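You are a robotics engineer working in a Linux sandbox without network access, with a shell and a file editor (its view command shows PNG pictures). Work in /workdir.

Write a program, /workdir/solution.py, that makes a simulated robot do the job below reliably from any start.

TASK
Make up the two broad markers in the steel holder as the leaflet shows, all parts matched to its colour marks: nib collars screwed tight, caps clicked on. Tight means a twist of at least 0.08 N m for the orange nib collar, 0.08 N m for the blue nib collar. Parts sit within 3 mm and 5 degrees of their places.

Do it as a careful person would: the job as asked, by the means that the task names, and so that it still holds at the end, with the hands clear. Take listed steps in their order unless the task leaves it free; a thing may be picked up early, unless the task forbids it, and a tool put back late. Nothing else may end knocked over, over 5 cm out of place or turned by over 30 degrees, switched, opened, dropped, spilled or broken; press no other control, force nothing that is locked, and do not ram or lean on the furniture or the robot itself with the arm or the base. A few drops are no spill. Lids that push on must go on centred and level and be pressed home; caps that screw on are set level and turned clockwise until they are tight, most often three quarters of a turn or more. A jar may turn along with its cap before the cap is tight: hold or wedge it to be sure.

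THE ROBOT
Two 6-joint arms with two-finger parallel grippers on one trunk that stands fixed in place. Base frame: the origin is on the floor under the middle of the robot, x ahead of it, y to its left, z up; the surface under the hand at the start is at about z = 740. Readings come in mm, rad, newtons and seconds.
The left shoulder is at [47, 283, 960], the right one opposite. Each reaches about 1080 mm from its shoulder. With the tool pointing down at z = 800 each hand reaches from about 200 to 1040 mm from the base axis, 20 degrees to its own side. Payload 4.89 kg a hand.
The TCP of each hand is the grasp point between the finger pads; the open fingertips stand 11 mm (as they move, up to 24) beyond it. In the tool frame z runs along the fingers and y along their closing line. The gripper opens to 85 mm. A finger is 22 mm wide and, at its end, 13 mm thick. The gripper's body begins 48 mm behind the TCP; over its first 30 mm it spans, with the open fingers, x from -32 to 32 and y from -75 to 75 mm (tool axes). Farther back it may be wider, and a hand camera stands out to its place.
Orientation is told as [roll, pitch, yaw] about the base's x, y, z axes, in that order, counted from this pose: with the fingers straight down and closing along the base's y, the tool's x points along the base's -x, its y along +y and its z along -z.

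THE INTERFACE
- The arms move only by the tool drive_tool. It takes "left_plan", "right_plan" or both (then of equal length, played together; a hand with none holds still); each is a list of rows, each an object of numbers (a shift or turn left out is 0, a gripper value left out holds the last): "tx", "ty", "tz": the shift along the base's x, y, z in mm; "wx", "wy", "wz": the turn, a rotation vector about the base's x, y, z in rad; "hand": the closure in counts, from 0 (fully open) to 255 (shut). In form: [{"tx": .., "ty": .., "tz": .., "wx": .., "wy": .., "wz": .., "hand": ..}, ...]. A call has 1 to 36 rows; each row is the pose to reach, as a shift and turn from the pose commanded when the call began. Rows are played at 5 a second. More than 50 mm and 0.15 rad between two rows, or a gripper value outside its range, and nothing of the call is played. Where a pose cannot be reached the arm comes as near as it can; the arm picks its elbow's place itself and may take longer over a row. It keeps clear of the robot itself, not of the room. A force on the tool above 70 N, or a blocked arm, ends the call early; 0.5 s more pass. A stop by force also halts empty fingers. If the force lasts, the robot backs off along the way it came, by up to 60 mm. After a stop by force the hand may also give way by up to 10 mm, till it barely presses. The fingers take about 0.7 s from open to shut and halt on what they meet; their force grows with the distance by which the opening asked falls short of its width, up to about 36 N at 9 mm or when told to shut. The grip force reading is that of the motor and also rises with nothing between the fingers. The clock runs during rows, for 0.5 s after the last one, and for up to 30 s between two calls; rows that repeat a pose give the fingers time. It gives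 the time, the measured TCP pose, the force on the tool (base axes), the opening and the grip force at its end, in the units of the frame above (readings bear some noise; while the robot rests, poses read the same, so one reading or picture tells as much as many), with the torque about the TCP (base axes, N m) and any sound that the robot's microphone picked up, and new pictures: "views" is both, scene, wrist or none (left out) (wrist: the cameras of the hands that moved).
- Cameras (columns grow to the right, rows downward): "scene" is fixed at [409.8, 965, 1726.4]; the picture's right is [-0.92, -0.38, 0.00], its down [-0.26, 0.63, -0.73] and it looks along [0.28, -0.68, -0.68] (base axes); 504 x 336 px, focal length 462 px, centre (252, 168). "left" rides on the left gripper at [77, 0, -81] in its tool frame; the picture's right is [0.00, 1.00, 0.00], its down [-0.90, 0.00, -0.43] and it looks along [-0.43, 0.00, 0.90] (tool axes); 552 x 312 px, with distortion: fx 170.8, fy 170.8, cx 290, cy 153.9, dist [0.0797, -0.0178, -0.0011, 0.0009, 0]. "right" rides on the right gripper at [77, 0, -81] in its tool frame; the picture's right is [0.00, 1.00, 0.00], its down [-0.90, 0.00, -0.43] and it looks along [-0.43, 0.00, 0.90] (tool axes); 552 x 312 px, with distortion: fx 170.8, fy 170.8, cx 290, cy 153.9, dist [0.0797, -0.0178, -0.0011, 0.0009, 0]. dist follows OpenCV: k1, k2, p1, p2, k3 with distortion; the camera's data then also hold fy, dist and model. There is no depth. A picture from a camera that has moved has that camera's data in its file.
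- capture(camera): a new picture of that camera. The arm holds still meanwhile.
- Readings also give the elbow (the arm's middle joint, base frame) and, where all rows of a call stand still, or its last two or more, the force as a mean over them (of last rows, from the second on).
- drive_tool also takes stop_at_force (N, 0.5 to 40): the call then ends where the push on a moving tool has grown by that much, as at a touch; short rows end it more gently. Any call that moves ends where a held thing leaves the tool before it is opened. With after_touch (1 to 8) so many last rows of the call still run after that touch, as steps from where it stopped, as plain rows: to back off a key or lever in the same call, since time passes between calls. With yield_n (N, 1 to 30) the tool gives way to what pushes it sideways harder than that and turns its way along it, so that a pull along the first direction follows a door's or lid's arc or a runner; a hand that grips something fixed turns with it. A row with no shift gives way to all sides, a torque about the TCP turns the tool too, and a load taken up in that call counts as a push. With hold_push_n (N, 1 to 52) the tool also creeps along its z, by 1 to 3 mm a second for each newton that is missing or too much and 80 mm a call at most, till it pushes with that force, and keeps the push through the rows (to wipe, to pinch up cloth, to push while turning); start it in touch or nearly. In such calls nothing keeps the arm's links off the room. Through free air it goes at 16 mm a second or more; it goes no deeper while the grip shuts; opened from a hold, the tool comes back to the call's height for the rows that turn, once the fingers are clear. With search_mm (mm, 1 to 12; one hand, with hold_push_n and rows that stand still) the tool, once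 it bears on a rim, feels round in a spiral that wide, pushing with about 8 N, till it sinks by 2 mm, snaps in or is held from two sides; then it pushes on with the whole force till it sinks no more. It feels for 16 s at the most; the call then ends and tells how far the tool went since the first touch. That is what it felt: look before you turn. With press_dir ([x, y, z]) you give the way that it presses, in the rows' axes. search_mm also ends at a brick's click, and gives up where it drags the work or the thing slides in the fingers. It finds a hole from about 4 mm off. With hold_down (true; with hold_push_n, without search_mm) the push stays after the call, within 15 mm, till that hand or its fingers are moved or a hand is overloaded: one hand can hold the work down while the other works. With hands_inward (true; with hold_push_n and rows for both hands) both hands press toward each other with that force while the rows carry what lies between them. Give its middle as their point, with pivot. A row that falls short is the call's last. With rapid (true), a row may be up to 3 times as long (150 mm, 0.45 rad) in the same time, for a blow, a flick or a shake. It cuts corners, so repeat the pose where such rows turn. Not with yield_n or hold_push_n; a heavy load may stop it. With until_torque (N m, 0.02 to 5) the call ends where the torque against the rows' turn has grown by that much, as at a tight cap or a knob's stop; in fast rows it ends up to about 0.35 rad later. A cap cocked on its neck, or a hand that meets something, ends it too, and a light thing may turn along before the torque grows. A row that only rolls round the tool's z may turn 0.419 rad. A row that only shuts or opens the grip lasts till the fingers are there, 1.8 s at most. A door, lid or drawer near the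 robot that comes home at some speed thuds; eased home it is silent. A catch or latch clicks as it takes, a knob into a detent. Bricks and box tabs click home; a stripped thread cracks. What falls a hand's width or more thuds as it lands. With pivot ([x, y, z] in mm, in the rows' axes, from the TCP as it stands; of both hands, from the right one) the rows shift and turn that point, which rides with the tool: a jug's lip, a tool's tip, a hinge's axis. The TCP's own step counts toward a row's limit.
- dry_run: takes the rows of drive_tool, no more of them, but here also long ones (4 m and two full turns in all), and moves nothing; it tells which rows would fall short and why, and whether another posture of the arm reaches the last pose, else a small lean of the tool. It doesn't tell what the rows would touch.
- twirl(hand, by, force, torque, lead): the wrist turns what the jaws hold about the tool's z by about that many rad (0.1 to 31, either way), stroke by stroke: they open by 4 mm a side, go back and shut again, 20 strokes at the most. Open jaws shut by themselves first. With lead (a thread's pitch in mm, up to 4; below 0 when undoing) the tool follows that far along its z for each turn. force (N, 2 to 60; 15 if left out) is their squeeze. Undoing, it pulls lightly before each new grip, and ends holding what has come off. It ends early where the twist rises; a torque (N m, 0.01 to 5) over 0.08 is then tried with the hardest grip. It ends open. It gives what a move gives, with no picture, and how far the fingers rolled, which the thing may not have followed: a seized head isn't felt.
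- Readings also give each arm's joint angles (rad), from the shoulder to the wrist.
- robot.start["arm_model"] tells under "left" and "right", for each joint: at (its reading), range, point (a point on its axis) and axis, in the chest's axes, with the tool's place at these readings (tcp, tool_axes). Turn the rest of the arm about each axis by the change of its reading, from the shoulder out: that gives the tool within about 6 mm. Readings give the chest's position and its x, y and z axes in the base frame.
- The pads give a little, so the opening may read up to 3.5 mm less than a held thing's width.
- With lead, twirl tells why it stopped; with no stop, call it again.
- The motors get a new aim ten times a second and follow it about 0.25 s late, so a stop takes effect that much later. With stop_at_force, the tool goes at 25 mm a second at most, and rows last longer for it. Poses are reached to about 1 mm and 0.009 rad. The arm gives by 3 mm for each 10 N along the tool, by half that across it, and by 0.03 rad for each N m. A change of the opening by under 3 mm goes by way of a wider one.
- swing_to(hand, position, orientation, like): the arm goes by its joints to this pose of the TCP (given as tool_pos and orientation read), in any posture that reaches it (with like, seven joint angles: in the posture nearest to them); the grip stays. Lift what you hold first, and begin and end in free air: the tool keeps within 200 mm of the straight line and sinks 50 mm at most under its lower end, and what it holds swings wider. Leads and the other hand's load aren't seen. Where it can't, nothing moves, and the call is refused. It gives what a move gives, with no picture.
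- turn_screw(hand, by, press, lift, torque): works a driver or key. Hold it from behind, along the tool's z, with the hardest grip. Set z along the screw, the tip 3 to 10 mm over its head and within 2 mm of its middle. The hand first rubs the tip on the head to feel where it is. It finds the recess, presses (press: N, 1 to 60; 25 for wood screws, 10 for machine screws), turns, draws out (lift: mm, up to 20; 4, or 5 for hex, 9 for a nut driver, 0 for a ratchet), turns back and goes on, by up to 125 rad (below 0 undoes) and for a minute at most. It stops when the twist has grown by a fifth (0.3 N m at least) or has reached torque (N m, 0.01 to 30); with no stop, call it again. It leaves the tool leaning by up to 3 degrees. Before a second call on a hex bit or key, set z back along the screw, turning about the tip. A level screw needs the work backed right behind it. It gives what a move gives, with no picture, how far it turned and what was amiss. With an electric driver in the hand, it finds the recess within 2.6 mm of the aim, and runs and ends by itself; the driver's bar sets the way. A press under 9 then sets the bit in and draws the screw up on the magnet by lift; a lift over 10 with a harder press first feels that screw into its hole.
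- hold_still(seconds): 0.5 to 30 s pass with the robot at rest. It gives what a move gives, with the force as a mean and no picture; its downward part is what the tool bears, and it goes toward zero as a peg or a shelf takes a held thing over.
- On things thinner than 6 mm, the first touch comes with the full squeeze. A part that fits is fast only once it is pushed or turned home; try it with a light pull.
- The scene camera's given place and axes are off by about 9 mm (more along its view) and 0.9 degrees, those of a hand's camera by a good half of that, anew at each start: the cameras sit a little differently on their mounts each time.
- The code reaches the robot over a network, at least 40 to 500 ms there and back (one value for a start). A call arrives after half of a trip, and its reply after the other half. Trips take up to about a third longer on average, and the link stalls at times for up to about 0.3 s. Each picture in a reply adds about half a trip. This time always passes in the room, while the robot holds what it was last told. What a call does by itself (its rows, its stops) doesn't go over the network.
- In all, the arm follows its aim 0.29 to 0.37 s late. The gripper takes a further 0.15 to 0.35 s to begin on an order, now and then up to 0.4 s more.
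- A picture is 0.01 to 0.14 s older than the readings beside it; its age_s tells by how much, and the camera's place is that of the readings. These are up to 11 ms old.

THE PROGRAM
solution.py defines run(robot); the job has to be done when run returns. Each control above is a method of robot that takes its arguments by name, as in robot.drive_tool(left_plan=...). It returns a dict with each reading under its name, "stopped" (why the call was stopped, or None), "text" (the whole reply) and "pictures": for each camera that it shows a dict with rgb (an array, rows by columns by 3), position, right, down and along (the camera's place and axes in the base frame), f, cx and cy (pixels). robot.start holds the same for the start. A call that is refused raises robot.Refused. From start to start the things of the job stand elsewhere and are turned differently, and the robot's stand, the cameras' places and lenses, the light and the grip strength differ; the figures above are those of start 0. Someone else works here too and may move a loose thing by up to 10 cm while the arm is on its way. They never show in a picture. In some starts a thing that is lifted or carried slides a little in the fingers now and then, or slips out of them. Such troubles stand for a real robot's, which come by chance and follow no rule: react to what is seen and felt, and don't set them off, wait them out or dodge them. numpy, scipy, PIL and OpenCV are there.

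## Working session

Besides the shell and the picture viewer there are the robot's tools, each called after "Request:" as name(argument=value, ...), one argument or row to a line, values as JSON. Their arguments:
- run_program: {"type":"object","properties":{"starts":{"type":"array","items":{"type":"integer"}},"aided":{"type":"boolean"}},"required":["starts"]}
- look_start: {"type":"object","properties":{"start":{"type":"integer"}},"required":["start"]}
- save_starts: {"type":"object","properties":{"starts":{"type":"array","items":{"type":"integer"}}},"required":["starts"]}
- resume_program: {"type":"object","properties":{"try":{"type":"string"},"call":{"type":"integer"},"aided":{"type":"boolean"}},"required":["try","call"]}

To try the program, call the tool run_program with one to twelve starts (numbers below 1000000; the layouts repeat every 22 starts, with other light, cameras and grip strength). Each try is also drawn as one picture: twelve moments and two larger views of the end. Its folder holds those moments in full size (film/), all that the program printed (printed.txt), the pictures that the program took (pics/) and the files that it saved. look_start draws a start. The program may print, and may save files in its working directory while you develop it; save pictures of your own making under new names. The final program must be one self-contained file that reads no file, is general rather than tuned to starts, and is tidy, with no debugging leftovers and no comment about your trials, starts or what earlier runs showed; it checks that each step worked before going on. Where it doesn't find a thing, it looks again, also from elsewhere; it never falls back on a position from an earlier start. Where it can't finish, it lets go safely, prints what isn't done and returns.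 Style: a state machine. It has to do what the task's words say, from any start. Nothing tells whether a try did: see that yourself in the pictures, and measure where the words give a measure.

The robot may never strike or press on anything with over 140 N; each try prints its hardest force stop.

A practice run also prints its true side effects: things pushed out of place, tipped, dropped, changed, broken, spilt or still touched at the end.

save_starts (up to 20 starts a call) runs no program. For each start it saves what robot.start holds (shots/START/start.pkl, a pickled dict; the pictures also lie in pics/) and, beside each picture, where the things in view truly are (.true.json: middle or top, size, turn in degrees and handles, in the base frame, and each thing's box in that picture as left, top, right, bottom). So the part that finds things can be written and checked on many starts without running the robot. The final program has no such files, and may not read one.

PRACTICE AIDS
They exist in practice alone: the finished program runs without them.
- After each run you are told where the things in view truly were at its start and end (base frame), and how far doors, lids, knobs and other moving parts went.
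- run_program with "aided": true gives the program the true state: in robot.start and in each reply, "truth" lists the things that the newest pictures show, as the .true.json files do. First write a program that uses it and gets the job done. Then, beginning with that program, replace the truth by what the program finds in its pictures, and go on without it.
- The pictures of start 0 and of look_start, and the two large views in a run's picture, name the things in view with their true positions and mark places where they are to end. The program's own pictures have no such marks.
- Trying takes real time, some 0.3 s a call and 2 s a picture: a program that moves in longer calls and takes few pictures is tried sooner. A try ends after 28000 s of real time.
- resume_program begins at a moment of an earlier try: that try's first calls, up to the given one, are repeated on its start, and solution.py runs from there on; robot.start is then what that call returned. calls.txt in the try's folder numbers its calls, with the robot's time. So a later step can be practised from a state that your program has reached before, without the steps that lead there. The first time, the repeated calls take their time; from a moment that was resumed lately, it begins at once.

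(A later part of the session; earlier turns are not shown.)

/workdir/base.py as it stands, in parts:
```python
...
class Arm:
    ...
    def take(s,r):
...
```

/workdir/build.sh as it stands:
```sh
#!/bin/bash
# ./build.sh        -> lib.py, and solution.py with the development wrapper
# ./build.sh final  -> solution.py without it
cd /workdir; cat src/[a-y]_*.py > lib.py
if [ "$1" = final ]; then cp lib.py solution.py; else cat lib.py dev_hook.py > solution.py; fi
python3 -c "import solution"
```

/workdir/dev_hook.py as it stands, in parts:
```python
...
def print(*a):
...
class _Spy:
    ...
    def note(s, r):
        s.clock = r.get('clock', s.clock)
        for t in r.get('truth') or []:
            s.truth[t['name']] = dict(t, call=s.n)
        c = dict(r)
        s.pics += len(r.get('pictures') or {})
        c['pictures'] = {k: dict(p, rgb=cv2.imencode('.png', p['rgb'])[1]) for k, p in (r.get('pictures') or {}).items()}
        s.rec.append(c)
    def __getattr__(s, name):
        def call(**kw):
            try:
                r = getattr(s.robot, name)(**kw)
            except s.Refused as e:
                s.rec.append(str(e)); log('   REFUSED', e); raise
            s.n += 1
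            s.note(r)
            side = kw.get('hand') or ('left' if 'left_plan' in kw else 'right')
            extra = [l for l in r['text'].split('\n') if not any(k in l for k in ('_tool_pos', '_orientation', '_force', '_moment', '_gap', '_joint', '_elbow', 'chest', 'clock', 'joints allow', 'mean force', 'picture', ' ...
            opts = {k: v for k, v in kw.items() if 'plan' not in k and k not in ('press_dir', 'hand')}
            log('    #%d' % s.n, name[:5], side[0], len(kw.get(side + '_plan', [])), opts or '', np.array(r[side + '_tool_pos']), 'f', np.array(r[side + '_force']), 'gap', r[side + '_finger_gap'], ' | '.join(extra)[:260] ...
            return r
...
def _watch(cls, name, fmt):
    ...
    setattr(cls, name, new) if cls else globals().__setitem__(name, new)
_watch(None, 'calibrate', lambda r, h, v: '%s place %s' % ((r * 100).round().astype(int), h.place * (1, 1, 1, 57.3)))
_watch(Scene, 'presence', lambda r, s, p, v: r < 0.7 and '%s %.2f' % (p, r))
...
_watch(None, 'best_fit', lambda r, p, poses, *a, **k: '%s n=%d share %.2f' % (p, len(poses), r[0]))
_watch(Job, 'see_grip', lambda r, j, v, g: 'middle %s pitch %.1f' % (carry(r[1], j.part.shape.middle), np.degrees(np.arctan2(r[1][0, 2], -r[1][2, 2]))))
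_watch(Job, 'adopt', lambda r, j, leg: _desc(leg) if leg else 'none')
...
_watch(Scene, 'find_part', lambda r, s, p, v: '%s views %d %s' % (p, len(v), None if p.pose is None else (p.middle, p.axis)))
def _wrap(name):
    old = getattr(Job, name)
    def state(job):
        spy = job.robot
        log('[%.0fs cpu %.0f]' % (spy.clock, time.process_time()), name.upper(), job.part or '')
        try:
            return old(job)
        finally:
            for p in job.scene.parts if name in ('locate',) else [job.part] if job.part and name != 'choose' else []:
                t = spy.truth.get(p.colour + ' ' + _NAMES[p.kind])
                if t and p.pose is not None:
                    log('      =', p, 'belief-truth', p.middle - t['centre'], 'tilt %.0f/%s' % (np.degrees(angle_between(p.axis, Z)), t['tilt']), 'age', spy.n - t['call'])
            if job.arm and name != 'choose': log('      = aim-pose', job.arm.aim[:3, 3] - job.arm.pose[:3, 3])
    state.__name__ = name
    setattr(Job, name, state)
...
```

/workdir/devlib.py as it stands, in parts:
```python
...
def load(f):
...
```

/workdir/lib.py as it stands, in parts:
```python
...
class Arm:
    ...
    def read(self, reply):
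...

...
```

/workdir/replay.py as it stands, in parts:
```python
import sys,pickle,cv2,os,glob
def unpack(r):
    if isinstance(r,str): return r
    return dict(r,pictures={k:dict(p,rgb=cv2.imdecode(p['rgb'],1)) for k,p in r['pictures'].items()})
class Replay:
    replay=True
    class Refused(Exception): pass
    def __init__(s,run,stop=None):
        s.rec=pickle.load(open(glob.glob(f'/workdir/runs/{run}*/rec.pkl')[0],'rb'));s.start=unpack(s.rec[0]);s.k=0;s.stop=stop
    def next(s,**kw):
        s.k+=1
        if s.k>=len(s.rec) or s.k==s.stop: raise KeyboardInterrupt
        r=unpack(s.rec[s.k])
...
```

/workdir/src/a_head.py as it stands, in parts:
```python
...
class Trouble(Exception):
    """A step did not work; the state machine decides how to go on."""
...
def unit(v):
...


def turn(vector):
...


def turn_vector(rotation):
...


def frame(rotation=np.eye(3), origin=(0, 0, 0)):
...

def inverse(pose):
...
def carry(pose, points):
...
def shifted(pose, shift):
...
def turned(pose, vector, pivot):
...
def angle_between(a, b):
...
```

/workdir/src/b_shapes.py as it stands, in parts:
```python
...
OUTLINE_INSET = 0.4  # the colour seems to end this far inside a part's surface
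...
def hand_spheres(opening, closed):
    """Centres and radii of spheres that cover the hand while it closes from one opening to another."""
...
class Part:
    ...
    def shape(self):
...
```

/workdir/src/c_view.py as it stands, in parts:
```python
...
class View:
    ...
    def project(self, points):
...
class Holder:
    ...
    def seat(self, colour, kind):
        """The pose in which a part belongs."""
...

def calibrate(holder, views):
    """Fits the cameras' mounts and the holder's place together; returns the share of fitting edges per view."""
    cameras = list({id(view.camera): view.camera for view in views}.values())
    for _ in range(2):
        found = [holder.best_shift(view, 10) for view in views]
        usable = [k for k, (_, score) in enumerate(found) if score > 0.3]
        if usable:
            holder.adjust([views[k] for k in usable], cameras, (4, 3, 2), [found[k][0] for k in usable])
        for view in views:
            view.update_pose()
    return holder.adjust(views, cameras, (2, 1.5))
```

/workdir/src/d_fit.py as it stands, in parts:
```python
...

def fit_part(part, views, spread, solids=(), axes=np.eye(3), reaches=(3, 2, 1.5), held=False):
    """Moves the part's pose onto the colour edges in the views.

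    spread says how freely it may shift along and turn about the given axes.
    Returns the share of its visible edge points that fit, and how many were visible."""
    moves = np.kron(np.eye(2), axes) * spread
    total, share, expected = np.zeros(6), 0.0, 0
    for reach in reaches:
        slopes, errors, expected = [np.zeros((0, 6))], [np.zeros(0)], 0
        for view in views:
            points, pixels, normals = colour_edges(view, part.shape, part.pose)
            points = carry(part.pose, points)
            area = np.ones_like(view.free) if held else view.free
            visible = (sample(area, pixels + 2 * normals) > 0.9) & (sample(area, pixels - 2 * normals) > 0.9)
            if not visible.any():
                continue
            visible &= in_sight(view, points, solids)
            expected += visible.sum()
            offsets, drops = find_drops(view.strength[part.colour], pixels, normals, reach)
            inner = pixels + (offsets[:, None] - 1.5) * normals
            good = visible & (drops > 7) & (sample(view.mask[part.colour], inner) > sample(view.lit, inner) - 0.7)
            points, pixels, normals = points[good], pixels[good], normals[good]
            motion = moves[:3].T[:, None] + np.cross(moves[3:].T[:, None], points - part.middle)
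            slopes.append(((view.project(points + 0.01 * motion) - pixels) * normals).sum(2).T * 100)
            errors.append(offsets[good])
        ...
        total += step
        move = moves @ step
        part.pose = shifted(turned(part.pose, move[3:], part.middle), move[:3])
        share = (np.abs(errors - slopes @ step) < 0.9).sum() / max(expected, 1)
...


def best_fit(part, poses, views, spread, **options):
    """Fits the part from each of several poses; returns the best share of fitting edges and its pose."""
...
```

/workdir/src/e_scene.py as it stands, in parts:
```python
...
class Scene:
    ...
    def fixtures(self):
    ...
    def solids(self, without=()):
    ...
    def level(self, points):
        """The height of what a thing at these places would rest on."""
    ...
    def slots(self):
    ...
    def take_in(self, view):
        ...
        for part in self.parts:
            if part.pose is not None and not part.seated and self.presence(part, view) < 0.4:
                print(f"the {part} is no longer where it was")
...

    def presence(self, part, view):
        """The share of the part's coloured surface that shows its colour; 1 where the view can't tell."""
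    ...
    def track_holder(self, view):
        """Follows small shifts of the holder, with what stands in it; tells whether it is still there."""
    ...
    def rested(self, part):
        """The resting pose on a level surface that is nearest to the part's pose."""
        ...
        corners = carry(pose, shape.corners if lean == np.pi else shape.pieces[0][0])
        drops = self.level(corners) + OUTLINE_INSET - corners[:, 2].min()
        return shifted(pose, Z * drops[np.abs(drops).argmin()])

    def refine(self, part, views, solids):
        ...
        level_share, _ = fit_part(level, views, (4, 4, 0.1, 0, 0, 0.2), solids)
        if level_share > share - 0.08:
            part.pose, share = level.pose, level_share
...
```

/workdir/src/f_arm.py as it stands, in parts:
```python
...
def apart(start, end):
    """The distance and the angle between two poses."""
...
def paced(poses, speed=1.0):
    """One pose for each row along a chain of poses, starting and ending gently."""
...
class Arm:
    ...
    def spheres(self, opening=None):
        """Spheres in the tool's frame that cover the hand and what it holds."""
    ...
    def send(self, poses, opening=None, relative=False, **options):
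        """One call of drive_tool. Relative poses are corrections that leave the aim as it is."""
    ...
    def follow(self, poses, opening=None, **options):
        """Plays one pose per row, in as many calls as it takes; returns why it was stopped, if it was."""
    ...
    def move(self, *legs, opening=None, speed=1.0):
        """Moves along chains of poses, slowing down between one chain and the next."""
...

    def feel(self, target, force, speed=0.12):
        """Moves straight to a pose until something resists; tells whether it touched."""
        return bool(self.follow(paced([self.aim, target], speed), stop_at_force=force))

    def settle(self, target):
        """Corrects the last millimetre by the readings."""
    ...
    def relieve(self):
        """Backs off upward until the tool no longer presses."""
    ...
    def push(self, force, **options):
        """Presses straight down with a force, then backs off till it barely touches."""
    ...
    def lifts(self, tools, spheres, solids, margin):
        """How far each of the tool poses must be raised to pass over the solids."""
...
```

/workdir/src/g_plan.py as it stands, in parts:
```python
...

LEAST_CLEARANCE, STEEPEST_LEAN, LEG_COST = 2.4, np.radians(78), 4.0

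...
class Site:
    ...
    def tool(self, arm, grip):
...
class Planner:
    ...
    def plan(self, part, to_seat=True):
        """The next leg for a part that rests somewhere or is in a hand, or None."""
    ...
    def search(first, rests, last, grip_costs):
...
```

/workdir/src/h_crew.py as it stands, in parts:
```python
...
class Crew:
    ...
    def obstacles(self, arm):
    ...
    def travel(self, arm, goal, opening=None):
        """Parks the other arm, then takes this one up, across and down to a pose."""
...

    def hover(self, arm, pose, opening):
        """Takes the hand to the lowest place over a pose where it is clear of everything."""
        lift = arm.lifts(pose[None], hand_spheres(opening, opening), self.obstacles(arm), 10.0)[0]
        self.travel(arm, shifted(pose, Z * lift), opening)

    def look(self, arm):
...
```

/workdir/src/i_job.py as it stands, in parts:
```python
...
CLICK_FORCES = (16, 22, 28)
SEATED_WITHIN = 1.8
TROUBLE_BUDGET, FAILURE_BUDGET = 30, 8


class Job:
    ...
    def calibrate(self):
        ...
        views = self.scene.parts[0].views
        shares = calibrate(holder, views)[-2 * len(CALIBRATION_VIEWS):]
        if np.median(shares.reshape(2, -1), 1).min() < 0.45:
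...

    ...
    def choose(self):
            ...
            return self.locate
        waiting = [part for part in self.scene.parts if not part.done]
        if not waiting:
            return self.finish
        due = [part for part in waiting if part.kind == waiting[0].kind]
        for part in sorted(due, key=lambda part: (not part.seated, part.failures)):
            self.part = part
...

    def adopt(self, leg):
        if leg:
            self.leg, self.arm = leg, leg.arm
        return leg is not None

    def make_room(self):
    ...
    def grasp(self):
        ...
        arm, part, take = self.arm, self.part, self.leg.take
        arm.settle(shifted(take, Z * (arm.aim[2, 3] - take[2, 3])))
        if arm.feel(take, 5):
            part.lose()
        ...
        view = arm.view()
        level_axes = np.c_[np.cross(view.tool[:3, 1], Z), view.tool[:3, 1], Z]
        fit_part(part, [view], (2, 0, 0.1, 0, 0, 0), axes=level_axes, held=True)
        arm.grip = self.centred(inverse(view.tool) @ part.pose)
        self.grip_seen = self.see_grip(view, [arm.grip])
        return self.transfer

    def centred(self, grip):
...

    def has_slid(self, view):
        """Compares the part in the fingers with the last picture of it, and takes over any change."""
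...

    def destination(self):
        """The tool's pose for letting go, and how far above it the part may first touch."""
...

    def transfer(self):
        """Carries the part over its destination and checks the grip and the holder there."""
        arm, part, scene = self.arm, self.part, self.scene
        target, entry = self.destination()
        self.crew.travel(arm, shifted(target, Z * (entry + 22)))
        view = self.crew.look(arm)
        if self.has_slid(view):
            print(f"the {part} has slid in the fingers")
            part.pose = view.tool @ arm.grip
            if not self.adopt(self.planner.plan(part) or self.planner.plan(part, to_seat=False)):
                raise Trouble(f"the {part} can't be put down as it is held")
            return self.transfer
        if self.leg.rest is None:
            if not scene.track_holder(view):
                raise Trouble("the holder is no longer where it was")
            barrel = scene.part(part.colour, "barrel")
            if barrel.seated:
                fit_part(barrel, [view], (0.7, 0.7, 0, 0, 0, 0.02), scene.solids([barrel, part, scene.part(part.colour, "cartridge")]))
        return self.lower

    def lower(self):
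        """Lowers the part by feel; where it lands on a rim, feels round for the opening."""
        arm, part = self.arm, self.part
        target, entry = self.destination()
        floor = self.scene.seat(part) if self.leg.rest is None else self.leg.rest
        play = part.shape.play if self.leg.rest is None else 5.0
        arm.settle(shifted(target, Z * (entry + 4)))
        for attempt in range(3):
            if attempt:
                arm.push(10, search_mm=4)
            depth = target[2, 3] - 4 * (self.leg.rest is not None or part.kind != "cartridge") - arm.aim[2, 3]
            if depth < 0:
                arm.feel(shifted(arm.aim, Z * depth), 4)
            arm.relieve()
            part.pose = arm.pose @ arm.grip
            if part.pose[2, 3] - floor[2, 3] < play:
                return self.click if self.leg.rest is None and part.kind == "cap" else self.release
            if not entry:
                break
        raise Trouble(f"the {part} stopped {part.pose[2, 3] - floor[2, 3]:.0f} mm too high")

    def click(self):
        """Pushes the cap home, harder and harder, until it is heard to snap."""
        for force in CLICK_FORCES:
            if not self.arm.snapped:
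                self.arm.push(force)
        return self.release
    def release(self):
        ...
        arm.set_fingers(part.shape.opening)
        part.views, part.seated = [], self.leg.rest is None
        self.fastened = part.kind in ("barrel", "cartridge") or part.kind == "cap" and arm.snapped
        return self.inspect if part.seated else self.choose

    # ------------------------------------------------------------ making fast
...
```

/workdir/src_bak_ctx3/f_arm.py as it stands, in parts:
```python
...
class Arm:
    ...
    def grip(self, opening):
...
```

```bash
cd /workdir; python3 - <<'EOF'
def sub(f,a,b,n=1):
    s=open(f).read(); assert s.count(a)>=1,(f,a); open(f,'w').write(s.replace(a,b,n))
sub('dev_hook.py',"{k: dict(p, rgb=cv2.imencode('.png', p['rgb'])[1]) for","{k: dict(p, rgb=None) for")
sub('dev_hook.py',"            s.note(r)\n","            s.note(r); s.rec[-1]['kw'] = kw\n")
sub('replay.py','''def unpack(r):
    if isinstance(r,str): return r
    return dict(r,pictures={k:dict(p,rgb=cv2.imdecode(p['rgb'],1)) for k,p in r['pictures'].items()})
''','''def unpack(r):
    if isinstance(r,str): return r
    return dict(r,pictures={k:dict(p,rgb=cv2.imread(p['file'])[:,:,::-1].copy()) for k,p in r['pictures'].items()})
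def load_rec(run):
    d=glob.glob(f'/workdir/runs/{run}*')[0];rec=pickle.load(open(d+'/rec.pkl','rb'))
    files={c:sorted(glob.glob(f'{d}/pics/*_{c}.png'),key=lambda f:int(os.path.basename(f).split('_')[0])) for c in ('left','right','scene')}
    for r in rec:
        if not isinstance(r,str):
            for k,p in r['pictures'].items(): p['file']=files[k].pop(0)
    return rec
''')
sub('replay.py',"s.rec=pickle.load(open(glob.glob(f'/workdir/runs/{run}*/rec.pkl')[0],'rb'))","s.rec=load_rec(run)")
EOF
sed -n '185,200p;260,277p' runs/013_start5/log.txt | cut -c1-100; sed -n 93,106p runs/013_start5/calls.txt | tr '\n' ' '
```

```text
[223s cpu 47] GRASP orange cartridge
    #93 drive l 3  [842.2  93.4 879.3] f [-0.7  0.5 -0.7] gap 27.6  
    #94 drive l 2  [841.4  92.  880.3] f [-0.6 -0.1  0.6] gap 27.6  
    #95 drive l 2  [841.3  93.1 879.2] f [0.4 0.5 0.6] gap 27.6  
    #96 drive l 2  [842.1  93.5 880.1] f [-1.1 -0.2  0.2] gap 27.6  
    #97 drive l 2  [841.3  91.9 880.4] f [0.  0.3 0.4] gap 27.6  
    #98 drive l 2  [842.5  92.4 879.3] f [ 0.   0.7 -0.4] gap 27.6  
    #99 drive l 2  [842.3  92.3 880.3] f [0.6 0.4 0.6] gap 27.6  
    #100 drive l 7 {'stop_at_force': 5} [841.5  92.  852. ] f [-0.2  1.2 -0.2] gap 27.6  
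    #101 drive l 2  [841.6  92.  852.2] f [0.  0.6 0.7] gap 27.6  
    #102 drive l 2  [841.6  92.1 853.1] f [ 0.  -0.7 -0.5] gap 28.1  
    #103 drive l 2  [841.5  93.2 852. ] f [ 0.4  0.5 -0.2] gap 27.5  
    #104 drive l 2  [841.8  92.1 853.2] f [-0.8  0.5 -0.4] gap 27.5  
    #105 drive l 2  [842.   92.5 851.7] f [-0.4  0.6 -0.2] gap 27.5  
    #106 drive l 1  [842.   92.5 851.8] f [-0.3 -0.1  0.3] gap 13.0  
    #107 drive l 1 {'views': 'wrist'} [842.1  92.5 851.8] f [-0.8  0.5  0. ] gap 13.0  pic 32
[289s cpu 59] GRASP blue cartridge
    #127 drive l 3  [840.8 155.7 880.3] f [ 0.   0.1 -0.5] gap 27.8  
    #128 drive l 2  [839.7 156.8 879.3] f [-0.1 -0.2  0.3] gap 27.8  
    #129 drive l 2  [840.6 156.7 879.1] f [ 0.  -0.1 -0.8] gap 27.8  
    #130 drive l 2  [839.  157.5 879.6] f [0.  0.4 0.6] gap 27.8  
    #131 drive l 2  [840.7 157.1 880.7] f [0.5 0.5 0.6] gap 27.8  
    #132 drive l 2  [839.5 157.  879.5] f [ 0.1  0.4 -0.6] gap 27.8  
    #133 drive l 2  [840.3 157.1 880.7] f [-0.5 -0.7 -0.9] gap 27.8  
    #134 drive l 7 {'stop_at_force': 5} [840.7 156.6 852.4] f [0.  0.8 0. ] gap 27.8  
    #135 drive l 2  [840.6 156.7 852.5] f [-0.1 -0.1  0.9] gap 27.8  
    #136 drive l 2  [840.6 156.6 852.5] f [-0.2 -0.8  0.2] gap 27.8  
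    #137 drive l 2  [840.2 156.8 851.2] f [ 0.2 -0.1 -0.3] gap 27.8  
    #138 drive l 2  [839.4 156.4 851.5] f [ 0.3 -0.3  0.7] gap 27.8  
    #139 drive l 2  [839.3 156.2 851.8] f [-0.4 -0.5  0. ] gap 27.8  
    #140 drive l 2  [840.3 156.7 851.7] f [0.8 0.4 0. ] gap 27.8  
    #141 drive l 2  [839.6 154.9 851.8] f [0.1 0.5 0. ] gap 27.8  
    #142 drive l 1  [839.6 154.9 851.9] f [-0.1  1.2  0.3] gap 12.9  
    #143 drive l 1 {'views': 'wrist'} [839.7 154.9 851.9] f [0.6 0.3 0. ] gap 12.9  pic 39
93 225.2 s drive_tool 94 226.3 s drive_tool 95 227.5 s drive_tool 96 228.6 s drive_tool 97 229.8 s drive_tool 98 230.9 s drive_tool 99 232.0 s drive_tool 100 234.2 s drive_tool 101 235.3 s drive_tool 102 236.4 s drive_tool 103 237.6 s drive_tool 104 238.7 s drive_tool 105 239.9 s drive_tool 106 241.4 s drive_tool 
```

```bash
cd /workdir; sed -n '439,626p' runs/013_start5/log.txt | grep -v "drive . 2  \|aim-pose\|presence\|best_fit\|age [1-9]" | sed -e 's/; the commanded pose.*//' -e "s/'hold_push_n'/push/; s/'stop_at_force'/stop/; s/the left tool went since the first touch/went/; s/stopped in row//" | cut -c1-180 | grep -v "^    #.* 1 \|belief-truth.*\(barrel\|cap\)\|= [a-z]* \(barrel\|cap\|collar\)" | head -90
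```

```text
[510s cpu 68] LOWER blue cartridge
    #215 drive l 3  [735.   82.4 969. ] f [-0.5 -0.8  0.1] gap 12.9  
    #222 drive l 16 {stop: 4} [735.7  83.6 942.9] f [ 0.9 -0.4 -0.2] gap 12.9  8 (left hand): the force on the tool changed by as much as was asked
    #223 drive l 5 {push: 10, 'search_mm': 4} [733.8  80.  930.4] f [-0.3  0.4  2. ] gap 12.9 went: [-2.5, -3.6, -12.2] |  5 (left hand): it sank and bears again, or is held from t
    #224 drive l 3  [733.8  80.  930.4] f [-0.4  0.2  0. ] gap 12.9  
    #225 drive l 8 {stop: 4} [733.6  80.  930. ] f [ 0.5 -0.5  0.7] gap 12.9  3 (left hand): the force on the tool changed by as much as was asked
    #226 drive l 5 {push: 10, 'search_mm': 4} [718.4  80.2 871.9] f [-3.8  0.1  8.2] gap 12.9 went: [-15.2, 0.3, -57.9] 
    #227 drive l 3  [718.2  80.2 872.2] f [-1.1  0.5  4.7] gap 12.9  
    #228 drive l 3  [718.1  80.3 873.2] f [ 0.5  0.3 -0.2] gap 12.9  
      = blue cartridge belief-truth [ -0.7   0.1 -23.8] tilt 9/32 age 0
[545s cpu 68] RELEASE blue cartridge
      = blue cartridge belief-truth [19.3 55.1 49.2] tilt 9/90 age 0
[547s cpu 68] INSPECT blue cartridge
    #230 drive l 4  [719.8  80.9 894. ] f [-0.2 -0.9 -0.3] gap 27.5  
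    #231 drive l 10  [691.7  84.8 905.6] f [ 0.7  0.1 -0.1] gap 27.5  
    #233 drive l 12  [714.1  50.3 905.2] f [-0.1  0.2 -0.1] gap 27.5  
      .track_holder True [725.3 125.3 784.1  -0.1]
      .fit_in_seat False over 54.4 at [725.3  85.  814.5]
>>> inspect: the blue cartridge is not in its seat
[556s cpu 69] RECOVER blue cartridge
[556s cpu 69] CHOOSE blue cartridge
[556s cpu 69] LOCATE blue cartridge
    #235 drive l 13  [696.1  84.4 928.8] f [ 0.4 -0.1  0.6] gap 27.5  
      = orange cartridge belief-truth [-0.8  0.4  1. ] tilt 0/0 age 0
[562s cpu 70] LOCATE blue cartridge
    #237 drive l 15  [757.4  49.7 928.5] f [-0.3  0.1  0.2] gap 27.5  
      = orange cartridge belief-truth [-0.8  0.4  1. ] tilt 0/0 age 0
[567s cpu 70] LOCATE blue cartridge
      .find_part blue cartridge views 2 (array([677.6,  28.6, 754.8]), array([-0.,  1.,  0.]))
      = orange cartridge belief-truth [-0.8  0.4  1. ] tilt 0/0 age 0
      = blue cartridge belief-truth [-0.4 -0.4 -0.2] tilt 90/90 age 0
[567s cpu 71] CHOOSE blue cartridge
      .adopt none
[567s cpu 76] MAKE_ROOM blue cartridge
      .adopt left cost 1.7 take[lean 0 az 0 yaw -0 z 780] leave[lean 0 az 0 yaw 0 z 780] rest [831. 290. 748.] ax [0. 0. 1.]
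[567s cpu 79] APPROACH blue collar
    #239 drive l 15  [647.1   3.6 850.9] f [0.7 0.2 0.7] gap 44.4  
      .refine blue collar 0.77 [647.    4.5 775.1]
    #241 drive l 3  [647.    3.9 834.5] f [-0.5 -0.5 -0.8] gap 44.4  
      .refine blue collar 0.79 [647.    4.4 775.1]
      .refine blue cartridge 0.94 [678.   28.8 754.9]
      .refine orange collar 0.89 [607.9  63.1 767.2]
[584s cpu 80] GRASP blue collar
    #246 drive l 12 {stop: 5} [645.2   3.9 779.1] f [0.9 0.7 0.7] gap 44.3  
      .see_grip middle [ 1.  -0.   3.7] pitch -0.8
[597s cpu 80] TRANSFER blue collar
    #252 drive l 5  [646.8   5.  814.5] f [-0.1 -0.2  0. ] gap 29.8  
    #253 drive l 16  [829.2 291.  800.7] f [-0.1 -0.1 -0.8] gap 29.8  
      .see_grip middle [0.6 0.  4.4] pitch -1.3
[604s cpu 81] LOWER blue collar
    #255 drive l 3  [830.6 290.1 783.5] f [ 0.1 -0.4  0.2] gap 29.8  
    #256 drive l 3 {stop: 4} [830.7 290.1 780.2] f [ 0.8  0.5 -0.2] gap 29.8  3 (left hand): the force on the tool changed by as much as was asked
[607s cpu 81] RELEASE blue collar
[608s cpu 81] CHOOSE blue collar
      .adopt right cost 19.1 take[lean 0 az 0 yaw 92 z 775] leave[lean 0 az 0 yaw -0 z 767] rest [ 647. -190.  747.] ax [1. 0. 0.]
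[608s cpu 88] APPROACH blue cartridge
    #258 drive l 7  [831.  290.3 841. ] f [0.5 0.  0. ] gap 43.8  
    #259 drive l 15  [ 518.6  469.5 1009.4] f [0.7 0.7 0.6] gap 43.8  
    #260 drive r 19  [679.4  25.  846.9] f [ 0.6  0.1 -0.1] gap 27.1  
      .refine blue cartridge 0.89 [678.3  30.  754.8]
    #262 drive r 5  [678.9  25.9 812. ] f [ 1.  -0.4  0.5] gap 27.1  
      .refine blue cartridge 0.92 [678.   29.7 754.8]
      .refine orange collar 0.90 [607.8  63.1 767.1]
      = blue cartridge belief-truth [-0.   0.7 -0.2] tilt 90/90 age 0
[630s cpu 89] GRASP blue cartridge
    #271 drive r 9 {stop: 5} [677.2  24.5 775. ] f [-0.3  0.1 -1.1] gap 27.1  
      .see_grip middle [-5.8 -0.  23.3] pitch -88.9
      = blue cartridge belief-truth [ 0.4  0.7 -0.4] tilt 90/90 age 0
[649s cpu 89] TRANSFER blue cartridge
    #279 drive r 7  [677.4  25.4 831.3] f [ 0.4 -0.5 -0.5] gap 12.8  
    #280 drive r 19  [ 689.6 -189.3  790.9] f [-0.3 -0.5 -0.6] gap 12.8  
      .see_grip middle [-6.1 -0.  24.1] pitch -88.5
      .see_grip middle [-6.8 -0.  25.3] pitch -87.3
>>> the blue cartridge has slid in the fingers
      .adopt right cost 14.0 take[lean 0 az 0 yaw -0 z 791] leave[lean 2 az 0 yaw -0 z 770] rest [ 647. -190.  747.] ax [1. 0. 0.]
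      = blue cartridge belief-truth [ 1.2 -0.1 -1.6] tilt 88/90 age 0
[657s cpu 94] TRANSFER blue cartridge
    #283 drive r 4  [ 689.6 -189.2  792.8] f [ 0.3  0.3 -1.3] gap 12.8  
      .see_grip middle [-6.5 -0.  24.9] pitch -87.7
      = blue cartridge belief-truth [ 1.4 -0.2 -1.7] tilt 90/88 age 0
[666s cpu 95] LOWER blue cartridge
    #285 drive r 3  [ 690.1 -187.8  774.2] f [0.  0.3 0.4] gap 12.8  
    #289 drive r 3 {stop: 4} [ 689.6 -190.   768.2] f [0.7 0.1 0.4] gap 12.8  3 (right hand): the force on the tool changed by as much as was asked
      = blue cartridge belief-truth [ 1.3  0.2 -2.3] tilt 90/89 age 0
[672s cpu 95] RELEASE blue cartridge
      = blue cartridge belief-truth [ 1.3 -0.8 -1.3] tilt 90/90 age 0
[673s cpu 95] CHOOSE blue cartridge
      .adopt none
[673s cpu 96] MAKE_ROOM blue cartridge
      .adopt right cost 0.5 take[lean 0 az 0 yaw 12 z 786] leave[lean 0 az 0 yaw 15 z 778] rest [ 845. -160.  740.] ax [0. 0. 1.]
```

```bash
cd /workdir; cat > edit.py <<'EOF'
import re
def sub(f,a,b,n=1):
    f='/workdir/'+f;s=open(f).read(); assert s.count(a)>=1,(f,a); open(f,'w').write(s.replace(a,b,n))
def method(f,name,text):
    """replace a whole def (method or function) by name"""
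    f='/workdir/'+f;s=open(f).read()
    m=re.search(r'^( *)def '+name+r'\(.*?(?=\n\n+(?:\1(?:def |@|# ---)|[^\s])|\n*\Z)',s,re.S|re.M); assert m,name
    open(f,'w').write(s[:m.start()]+text.strip('\n')+s[m.end():])
EOF
python3 - <<'EOF'
from edit import *
sub('src/e_scene.py','self.presence(part, view) < 0.4','self.presence(part, view) < 0.3')
sub('src/e_scene.py','''        drops = self.level(corners) + OUTLINE_INSET - corners[:, 2].min()
''','''        levels = self.level(corners)
        if part.kind == "cartridge" and lean in (0, np.pi):
            levels = np.r_[levels, self.slots()[0][2, 3]]
        drops = levels + OUTLINE_INSET - corners[:, 2].min()
''')
sub('src/e_scene.py','if level_share > share - 0.08:','if level_share > share - (0.25 if angle_between(part.axis, level.axis) < 0.1 else 0.08):')
sub('src/d_fit.py','reaches=(3, 2, 1.5), held=False):','reaches=(3, 2, 1.5), grip_point=None):')
sub('src/d_fit.py','''    spread says how freely it may shift along and turn about the given axes.
''','''    spread says how freely it may shift along and turn about the given axes. A part in the fingers
    turns about its grip point.
''')
sub('src/d_fit.py','''        slopes, errors, expected = [np.zeros((0, 6))], [np.zeros(0)], 0
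''','''        slopes, errors, expected = [np.zeros((0, 6))], [np.zeros(0)], 0
        pivot = part.middle if grip_point is None else grip_point
''')
sub('src/d_fit.py','area = np.ones_like(view.free) if held else view.free','area = view.free if grip_point is None else np.ones_like(view.free)')
sub('src/d_fit.py','points - part.middle)','points - pivot)')
sub('src/d_fit.py','turned(part.pose, move[3:], part.middle)','turned(part.pose, move[3:], pivot)')
sub('src/g_plan.py','np.radians(78)','np.radians(92)')
method('src/f_arm.py','feel','''
    def feel(self, target, force, speed=0.12):
        """Moves straight to a pose until something resists; tells whether it touched."""
        return bool(self.follow(paced([self.aim, target], speed), stop_at_force=force))
''')
method('src/f_arm.py','settle','''
    def settle(self, target, within=1.0, point=(0, 0, 0)):
        """Goes slowly to a pose near by and corrects by the readings until a point on the tool is in place."""
        if apart(self.aim, target)[0] > 0.5 or apart(self.aim, target)[1] > 0.005:
            self.move([target], speed=0.25)
        for attempt in range(7):
            error, angle = carry(target, point) - carry(self.pose, point), apart(self.pose, target)[1]
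            if np.linalg.norm(error * (1, 1, 0.5)) < within + 0.1 * attempt and angle < 0.015:
                break
            rotation = turn_vector(target[:3, :3] @ self.pose[:3, :3].T) * (angle > 0.008)
            shift = error - np.cross(rotation, target[:3, :3] @ point)
            self.send([frame(turn(0.6 * rotation), 0.6 * shift)], relative=True)
''')
sub('src/h_crew.py','''        lift = arm.lifts(pose[None], hand_spheres(opening, opening), self.obstacles(arm), 10.0)[0]
''','''        spheres = arm.spheres() if opening is None else hand_spheres(opening, opening)
        lift = arm.lifts(pose[None], spheres, self.obstacles(arm), 10.0)[0]
''')
sub('src/h_crew.py','def hover(self, arm, pose, opening):','def hover(self, arm, pose, opening=None):')
sub('src/c_view.py','def calibrate(holder, views):','def fit_mounts(holder, views):')
sub('src/i_job.py','shares = calibrate(holder, views)','shares = fit_mounts(holder, views)')
sub('dev_hook.py',"_watch(None, 'calibrate'","_watch(None, 'fit_mounts'")
sub('src/i_job.py','''        arm.settle(shifted(take, Z * (arm.aim[2, 3] - take[2, 3])))
''','''        arm.settle(shifted(take, Z * (arm.aim[2, 3] - take[2, 3])), 1.5)
''')
sub('src/i_job.py','''        level_axes = np.c_[np.cross(view.tool[:3, 1], Z), view.tool[:3, 1], Z]
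        fit_part(part, [view], (2, 0, 0.1, 0, 0, 0), axes=level_axes, held=True)
        arm.grip = self.centred(inverse(view.tool) @ part.pose)
        self.grip_seen = self.see_grip(view, [arm.grip])
''','''        arm.grip = self.centred(self.see_grip(view, [arm.grip], (1, 0, 0.1, 0, 0, 0))[1])
        self.grip_seen = self.see_grip(view, [arm.grip])
''')
method('src/i_job.py','see_grip','''
    def see_grip(self, view, guesses, spread=(0.7, 0, 4, 0, 0.1, 0)):
        """How well the held part fits a picture, and its pose in the tool's frame. It may have slid down or swung."""
        across = view.tool[:3, 1]
        share, pose = best_fit(self.part, view.tool @ guesses, [view], spread, solids=self.scene.fixtures(),
                               axes=np.c_[np.cross(across, Z), across, Z], grip_point=carry(view.tool, PAD_MIDDLE))
        return share, inverse(view.tool) @ pose
''')
method('src/i_job.py','has_slid','''
    def update_grip(self, view):
        """Compares the part in the fingers with the last picture of it; returns how far it has slid."""
        arm, corners = self.arm, self.part.shape.corners
        old_share, old = self.grip_seen
        share, new = self.see_grip(view, [old])
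        if share < max(old_share - 0.1, 0.55):
            down = -view.tool[2, :3]
            slides = itertools.product(range(-3, 22, 3), np.arange(-6, 7) * 0.07)
            share, new = self.see_grip(view, [shifted(turned(old, Y * swing, PAD_MIDDLE), down * drop) for drop, swing in slides])
        before, after = (view.project(carry(view.tool @ grip, corners)) for grip in (old, new))
        if np.abs(after - before).max() < 1.0:
            return 0.0
        arm.grip, self.grip_seen = new @ inverse(old) @ arm.grip, (share, new)
        self.part.pose = view.tool @ arm.grip
        return np.linalg.norm(carry(new, corners) - carry(old, corners), axis=1).max()
''')
method('src/i_job.py','transfer','''
    def transfer(self):
        """Carries the part near its destination, where one picture shows both the grip and the seat."""
        arm, part, scene = self.arm, self.part, self.scene
        target, entry = self.destination()
        aside = -40 * unit(target[:3, 0] * (1, 1, 0) - 1e-6 * X) * (self.leg.rest is None)
        self.crew.hover(arm, shifted(target, Z * (entry + 25) + aside))
        view = self.crew.look(arm)
        if self.update_grip(view) > 4:
            print(f"the {part} has slid in the fingers")
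            if not self.adopt(part in self.due() and self.planner.plan(part) or self.planner.plan(part, to_seat=False)):
                raise Trouble(f"the {part} can't be put down as it is held")
            return self.transfer
        if self.leg.rest is None:
            if not scene.track_holder(view):
                raise Trouble("the holder is no longer where it was")
            barrel = scene.part(part.colour, "barrel")
            if barrel.seated:
                others = [other for other in scene.parts if other.colour == part.colour]
                fit_part(barrel, [view], (0.7, 0.7, 0, 0, 0, 0.02), scene.solids(others))
        return self.lower
''')
method('src/i_job.py','lower','''
    def lower(self):
        """Lowers the part by feel. Where it lands on a rim, it feels round for the opening.

        A cartridge would swing in the fingers if rubbed on the rim, so it is set down again a little aside."""
        arm, part, to_seat = self.arm, self.part, self.leg.rest is None
        target, entry = self.destination()
        floor, play = (self.scene.seat(part), part.shape.play) if to_seat else (self.leg.rest, 5.0)
        slender = part.kind == "cartridge"
        bottom = target[2, 3] - (0 if slender and to_seat else 4)
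        self.crew.travel(arm, shifted(target, Z * (entry + 12)))
        for attempt, aside in enumerate((0,) if entry == 0 else (0, 1.8, -1.8, 3.6, -3.6) if slender else (0, 0, 0)):
            if slender or attempt == 0:
                if attempt:
                    arm.move([shifted(arm.aim, Z * (target[2, 3] + entry + 4 - arm.aim[2, 3]))], speed=0.2)
                arm.settle(shifted(target, Z * (entry + 4) + aside * np.cross(target[:3, 1], Z)), 0.45, arm.grip[:3, 3])
            else:
                arm.push(10, search_mm=4)
            if arm.aim[2, 3] > bottom:
                arm.feel(shifted(arm.aim, Z * (bottom - arm.aim[2, 3])), 4, speed=0.055)
            arm.relieve()
            part.pose = arm.pose @ arm.grip
            if part.pose[2, 3] - floor[2, 3] < play:
                return self.click if to_seat and part.kind == "cap" else self.release
        raise Trouble(f"the {part} stopped {part.pose[2, 3] - floor[2, 3]:.0f} mm too high")
''')
sub('src/i_job.py','''        part.views, part.seated = [], self.leg.rest is None
''','''        part.views, part.seated = [], self.leg.rest is None
        if not part.seated:
            part.pose = self.scene.rested(part)
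''')
sub('src/i_job.py','''        waiting = [part for part in self.scene.parts if not part.done]
        if not waiting:
            return self.finish
        due = [part for part in waiting if part.kind == waiting[0].kind]
        for part in sorted(due, key''','''        if not self.due():
            return self.finish
        for part in sorted(self.due(), key''')
sub('src/i_job.py','''    def adopt(self, leg):''','''    def due(self):
        """The parts that are still to do in the leaflet's present step."""
        waiting = [part for part in self.scene.parts if not part.done]
        return [part for part in waiting if part.kind == waiting[0].kind]

    def adopt(self, leg):''')
sub('src/i_job.py','''        return leg is not None
''','''        return bool(leg)
''')
sub('src/i_job.py','SEATED_WITHIN = 1.8\n','SEATED_WITHIN = 1.8\nPAD_MIDDLE = 12 * Z\n')
sub('dev_hook.py',"lambda r, j, v, g: 'middle","lambda r, j, v, g, *a: 'middle")
sub('dev_hook.py',"def _wrap(name):","_watch(Job, 'update_grip', lambda r, *a: '%.1f' % r)\ndef _wrap(name):")
sub('dev_hook.py',"' | '.join(extra)[:260]","' | '.join(extra).replace('the force on the tool changed by as much as was asked', 'touch').replace('tool went since the first touch', 'went').split('; the commanded pose')[0][:200]")
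sub('dev_hook.py',"opts = {k: v for","opts = {k[:6]: v for")
EOF
./build.sh
```

```text
(no output)
```

Request:
run_program(
  starts=[5,1],
  aided=true,
)

```text
start 5: the program ran to its end; ended at 679 s after 254 calls; force stops 0; side effects: none; picture: runs/014_start5/film.png
truly, at the start (base frame, mm): orange marker barrel middle [673.0, 272.0, 793.0], turned -39.0 degrees; orange ink cartridge middle [841.0, 93.0, 798.0], turned -90.0 degrees; blue marker barrel middle [749.0, 386.0, 785.0], turned 56.0 degrees; blue ink cartridge middle [841.0, 157.0, 798.0], turned -90.0 degrees; orange nib collar middle [608.0, 63.0, 767.0], turned -34.0 degrees; orange broad marker cap middle [756.0, -78.0, 766.0], turned -34.0 degrees; blue nib collar middle [647.0, 4.0, 775.0], turned -61.0 degrees; blue broad marker cap middle [637.0, 153.0, 766.0], turned 107.0 degrees; steel marker holder middle [726.0, 125.0, 766.0], turned -90.0 degrees; marker project board middle [766.0, 125.0, 757.0], turned -90.0 degrees
truly, at the end (base frame, mm): orange marker barrel middle [726.0, 164.0, 801.0], turned -1.0 degrees; blue marker barrel middle [726.0, 84.0, 801.0], turned -1.0 degrees; orange nib collar middle [726.0, 164.0, 863.0], turned -17.0 degrees; orange broad marker cap middle [726.0, 164.0, 879.0], turned -12.0 degrees; blue nib collar middle [726.0, 84.0, 863.0], turned -44.0 degrees; blue broad marker cap middle [726.0, 84.0, 879.0], turned 154.0 degrees
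both markers are made up
clock 679 calls 254 pics 69 cpu 77

start 1: the program ran to its end; ended at 405 s after 131 calls; force stops 0; side effects: none; picture: runs/014_start1/film.png
truly, at the start (base frame, mm): orange marker barrel middle [652.0, -44.0, 793.0], turned 0.0 degrees; orange ink cartridge middle [841.0, 93.0, 798.0], turned -90.0 degrees; blue marker barrel middle [887.0, 337.0, 793.0], turned 94.0 degrees; blue ink cartridge middle [841.0, 157.0, 798.0], turned -90.0 degrees; orange nib collar middle [871.0, 281.0, 775.0], turned 173.0 degrees; orange broad marker cap middle [732.0, -173.0, 758.0], turned 99.0 degrees; blue nib collar middle [935.0, 45.0, 767.0], turned -144.0 degrees; blue broad marker cap middle [925.0, 135.0, 758.0], turned 153.0 degrees; steel marker holder middle [726.0, 125.0, 766.0], turned -90.0 degrees
truly, at the end (base frame, mm): orange marker barrel middle [726.0, 164.0, 801.0], turned 0.0 degrees; orange ink cartridge middle [725.0, 164.0, 808.0], turned -54.0 degrees; blue marker barrel middle [726.0, 85.0, 801.0], turned 90.0 degrees; blue ink cartridge middle [841.0, 157.0, 798.0], turned -90.0 degrees; orange nib collar middle [871.0, 281.0, 775.0], turned 173.0 degrees; orange broad marker cap middle [732.0, -173.0, 758.0], turned 99.0 degrees; blue nib collar middle [935.0, 45.0, 767.0], turned -144.0 degrees; blue broad marker cap middle [925.0, 135.0, 758.0], turned 153.0 degrees
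inspect: the orange cartridge is not in its seat
the orange cartridge is nowhere to be seen
not done: orange cartridge, blue cartridge, orange collar, blue collar, orange cap, blue cap
clock 405 calls 131 pics 46 cpu 61
```

```bash
ls /workdir/runs/014*
```

```text
/workdir/runs/014_start1:
calls.txt
film
film.png
log.txt
pics
printed.txt
solution.py

/workdir/runs/014_start5:
calls.txt
film
film.png
log.txt
pics
printed.txt
solution.py
```

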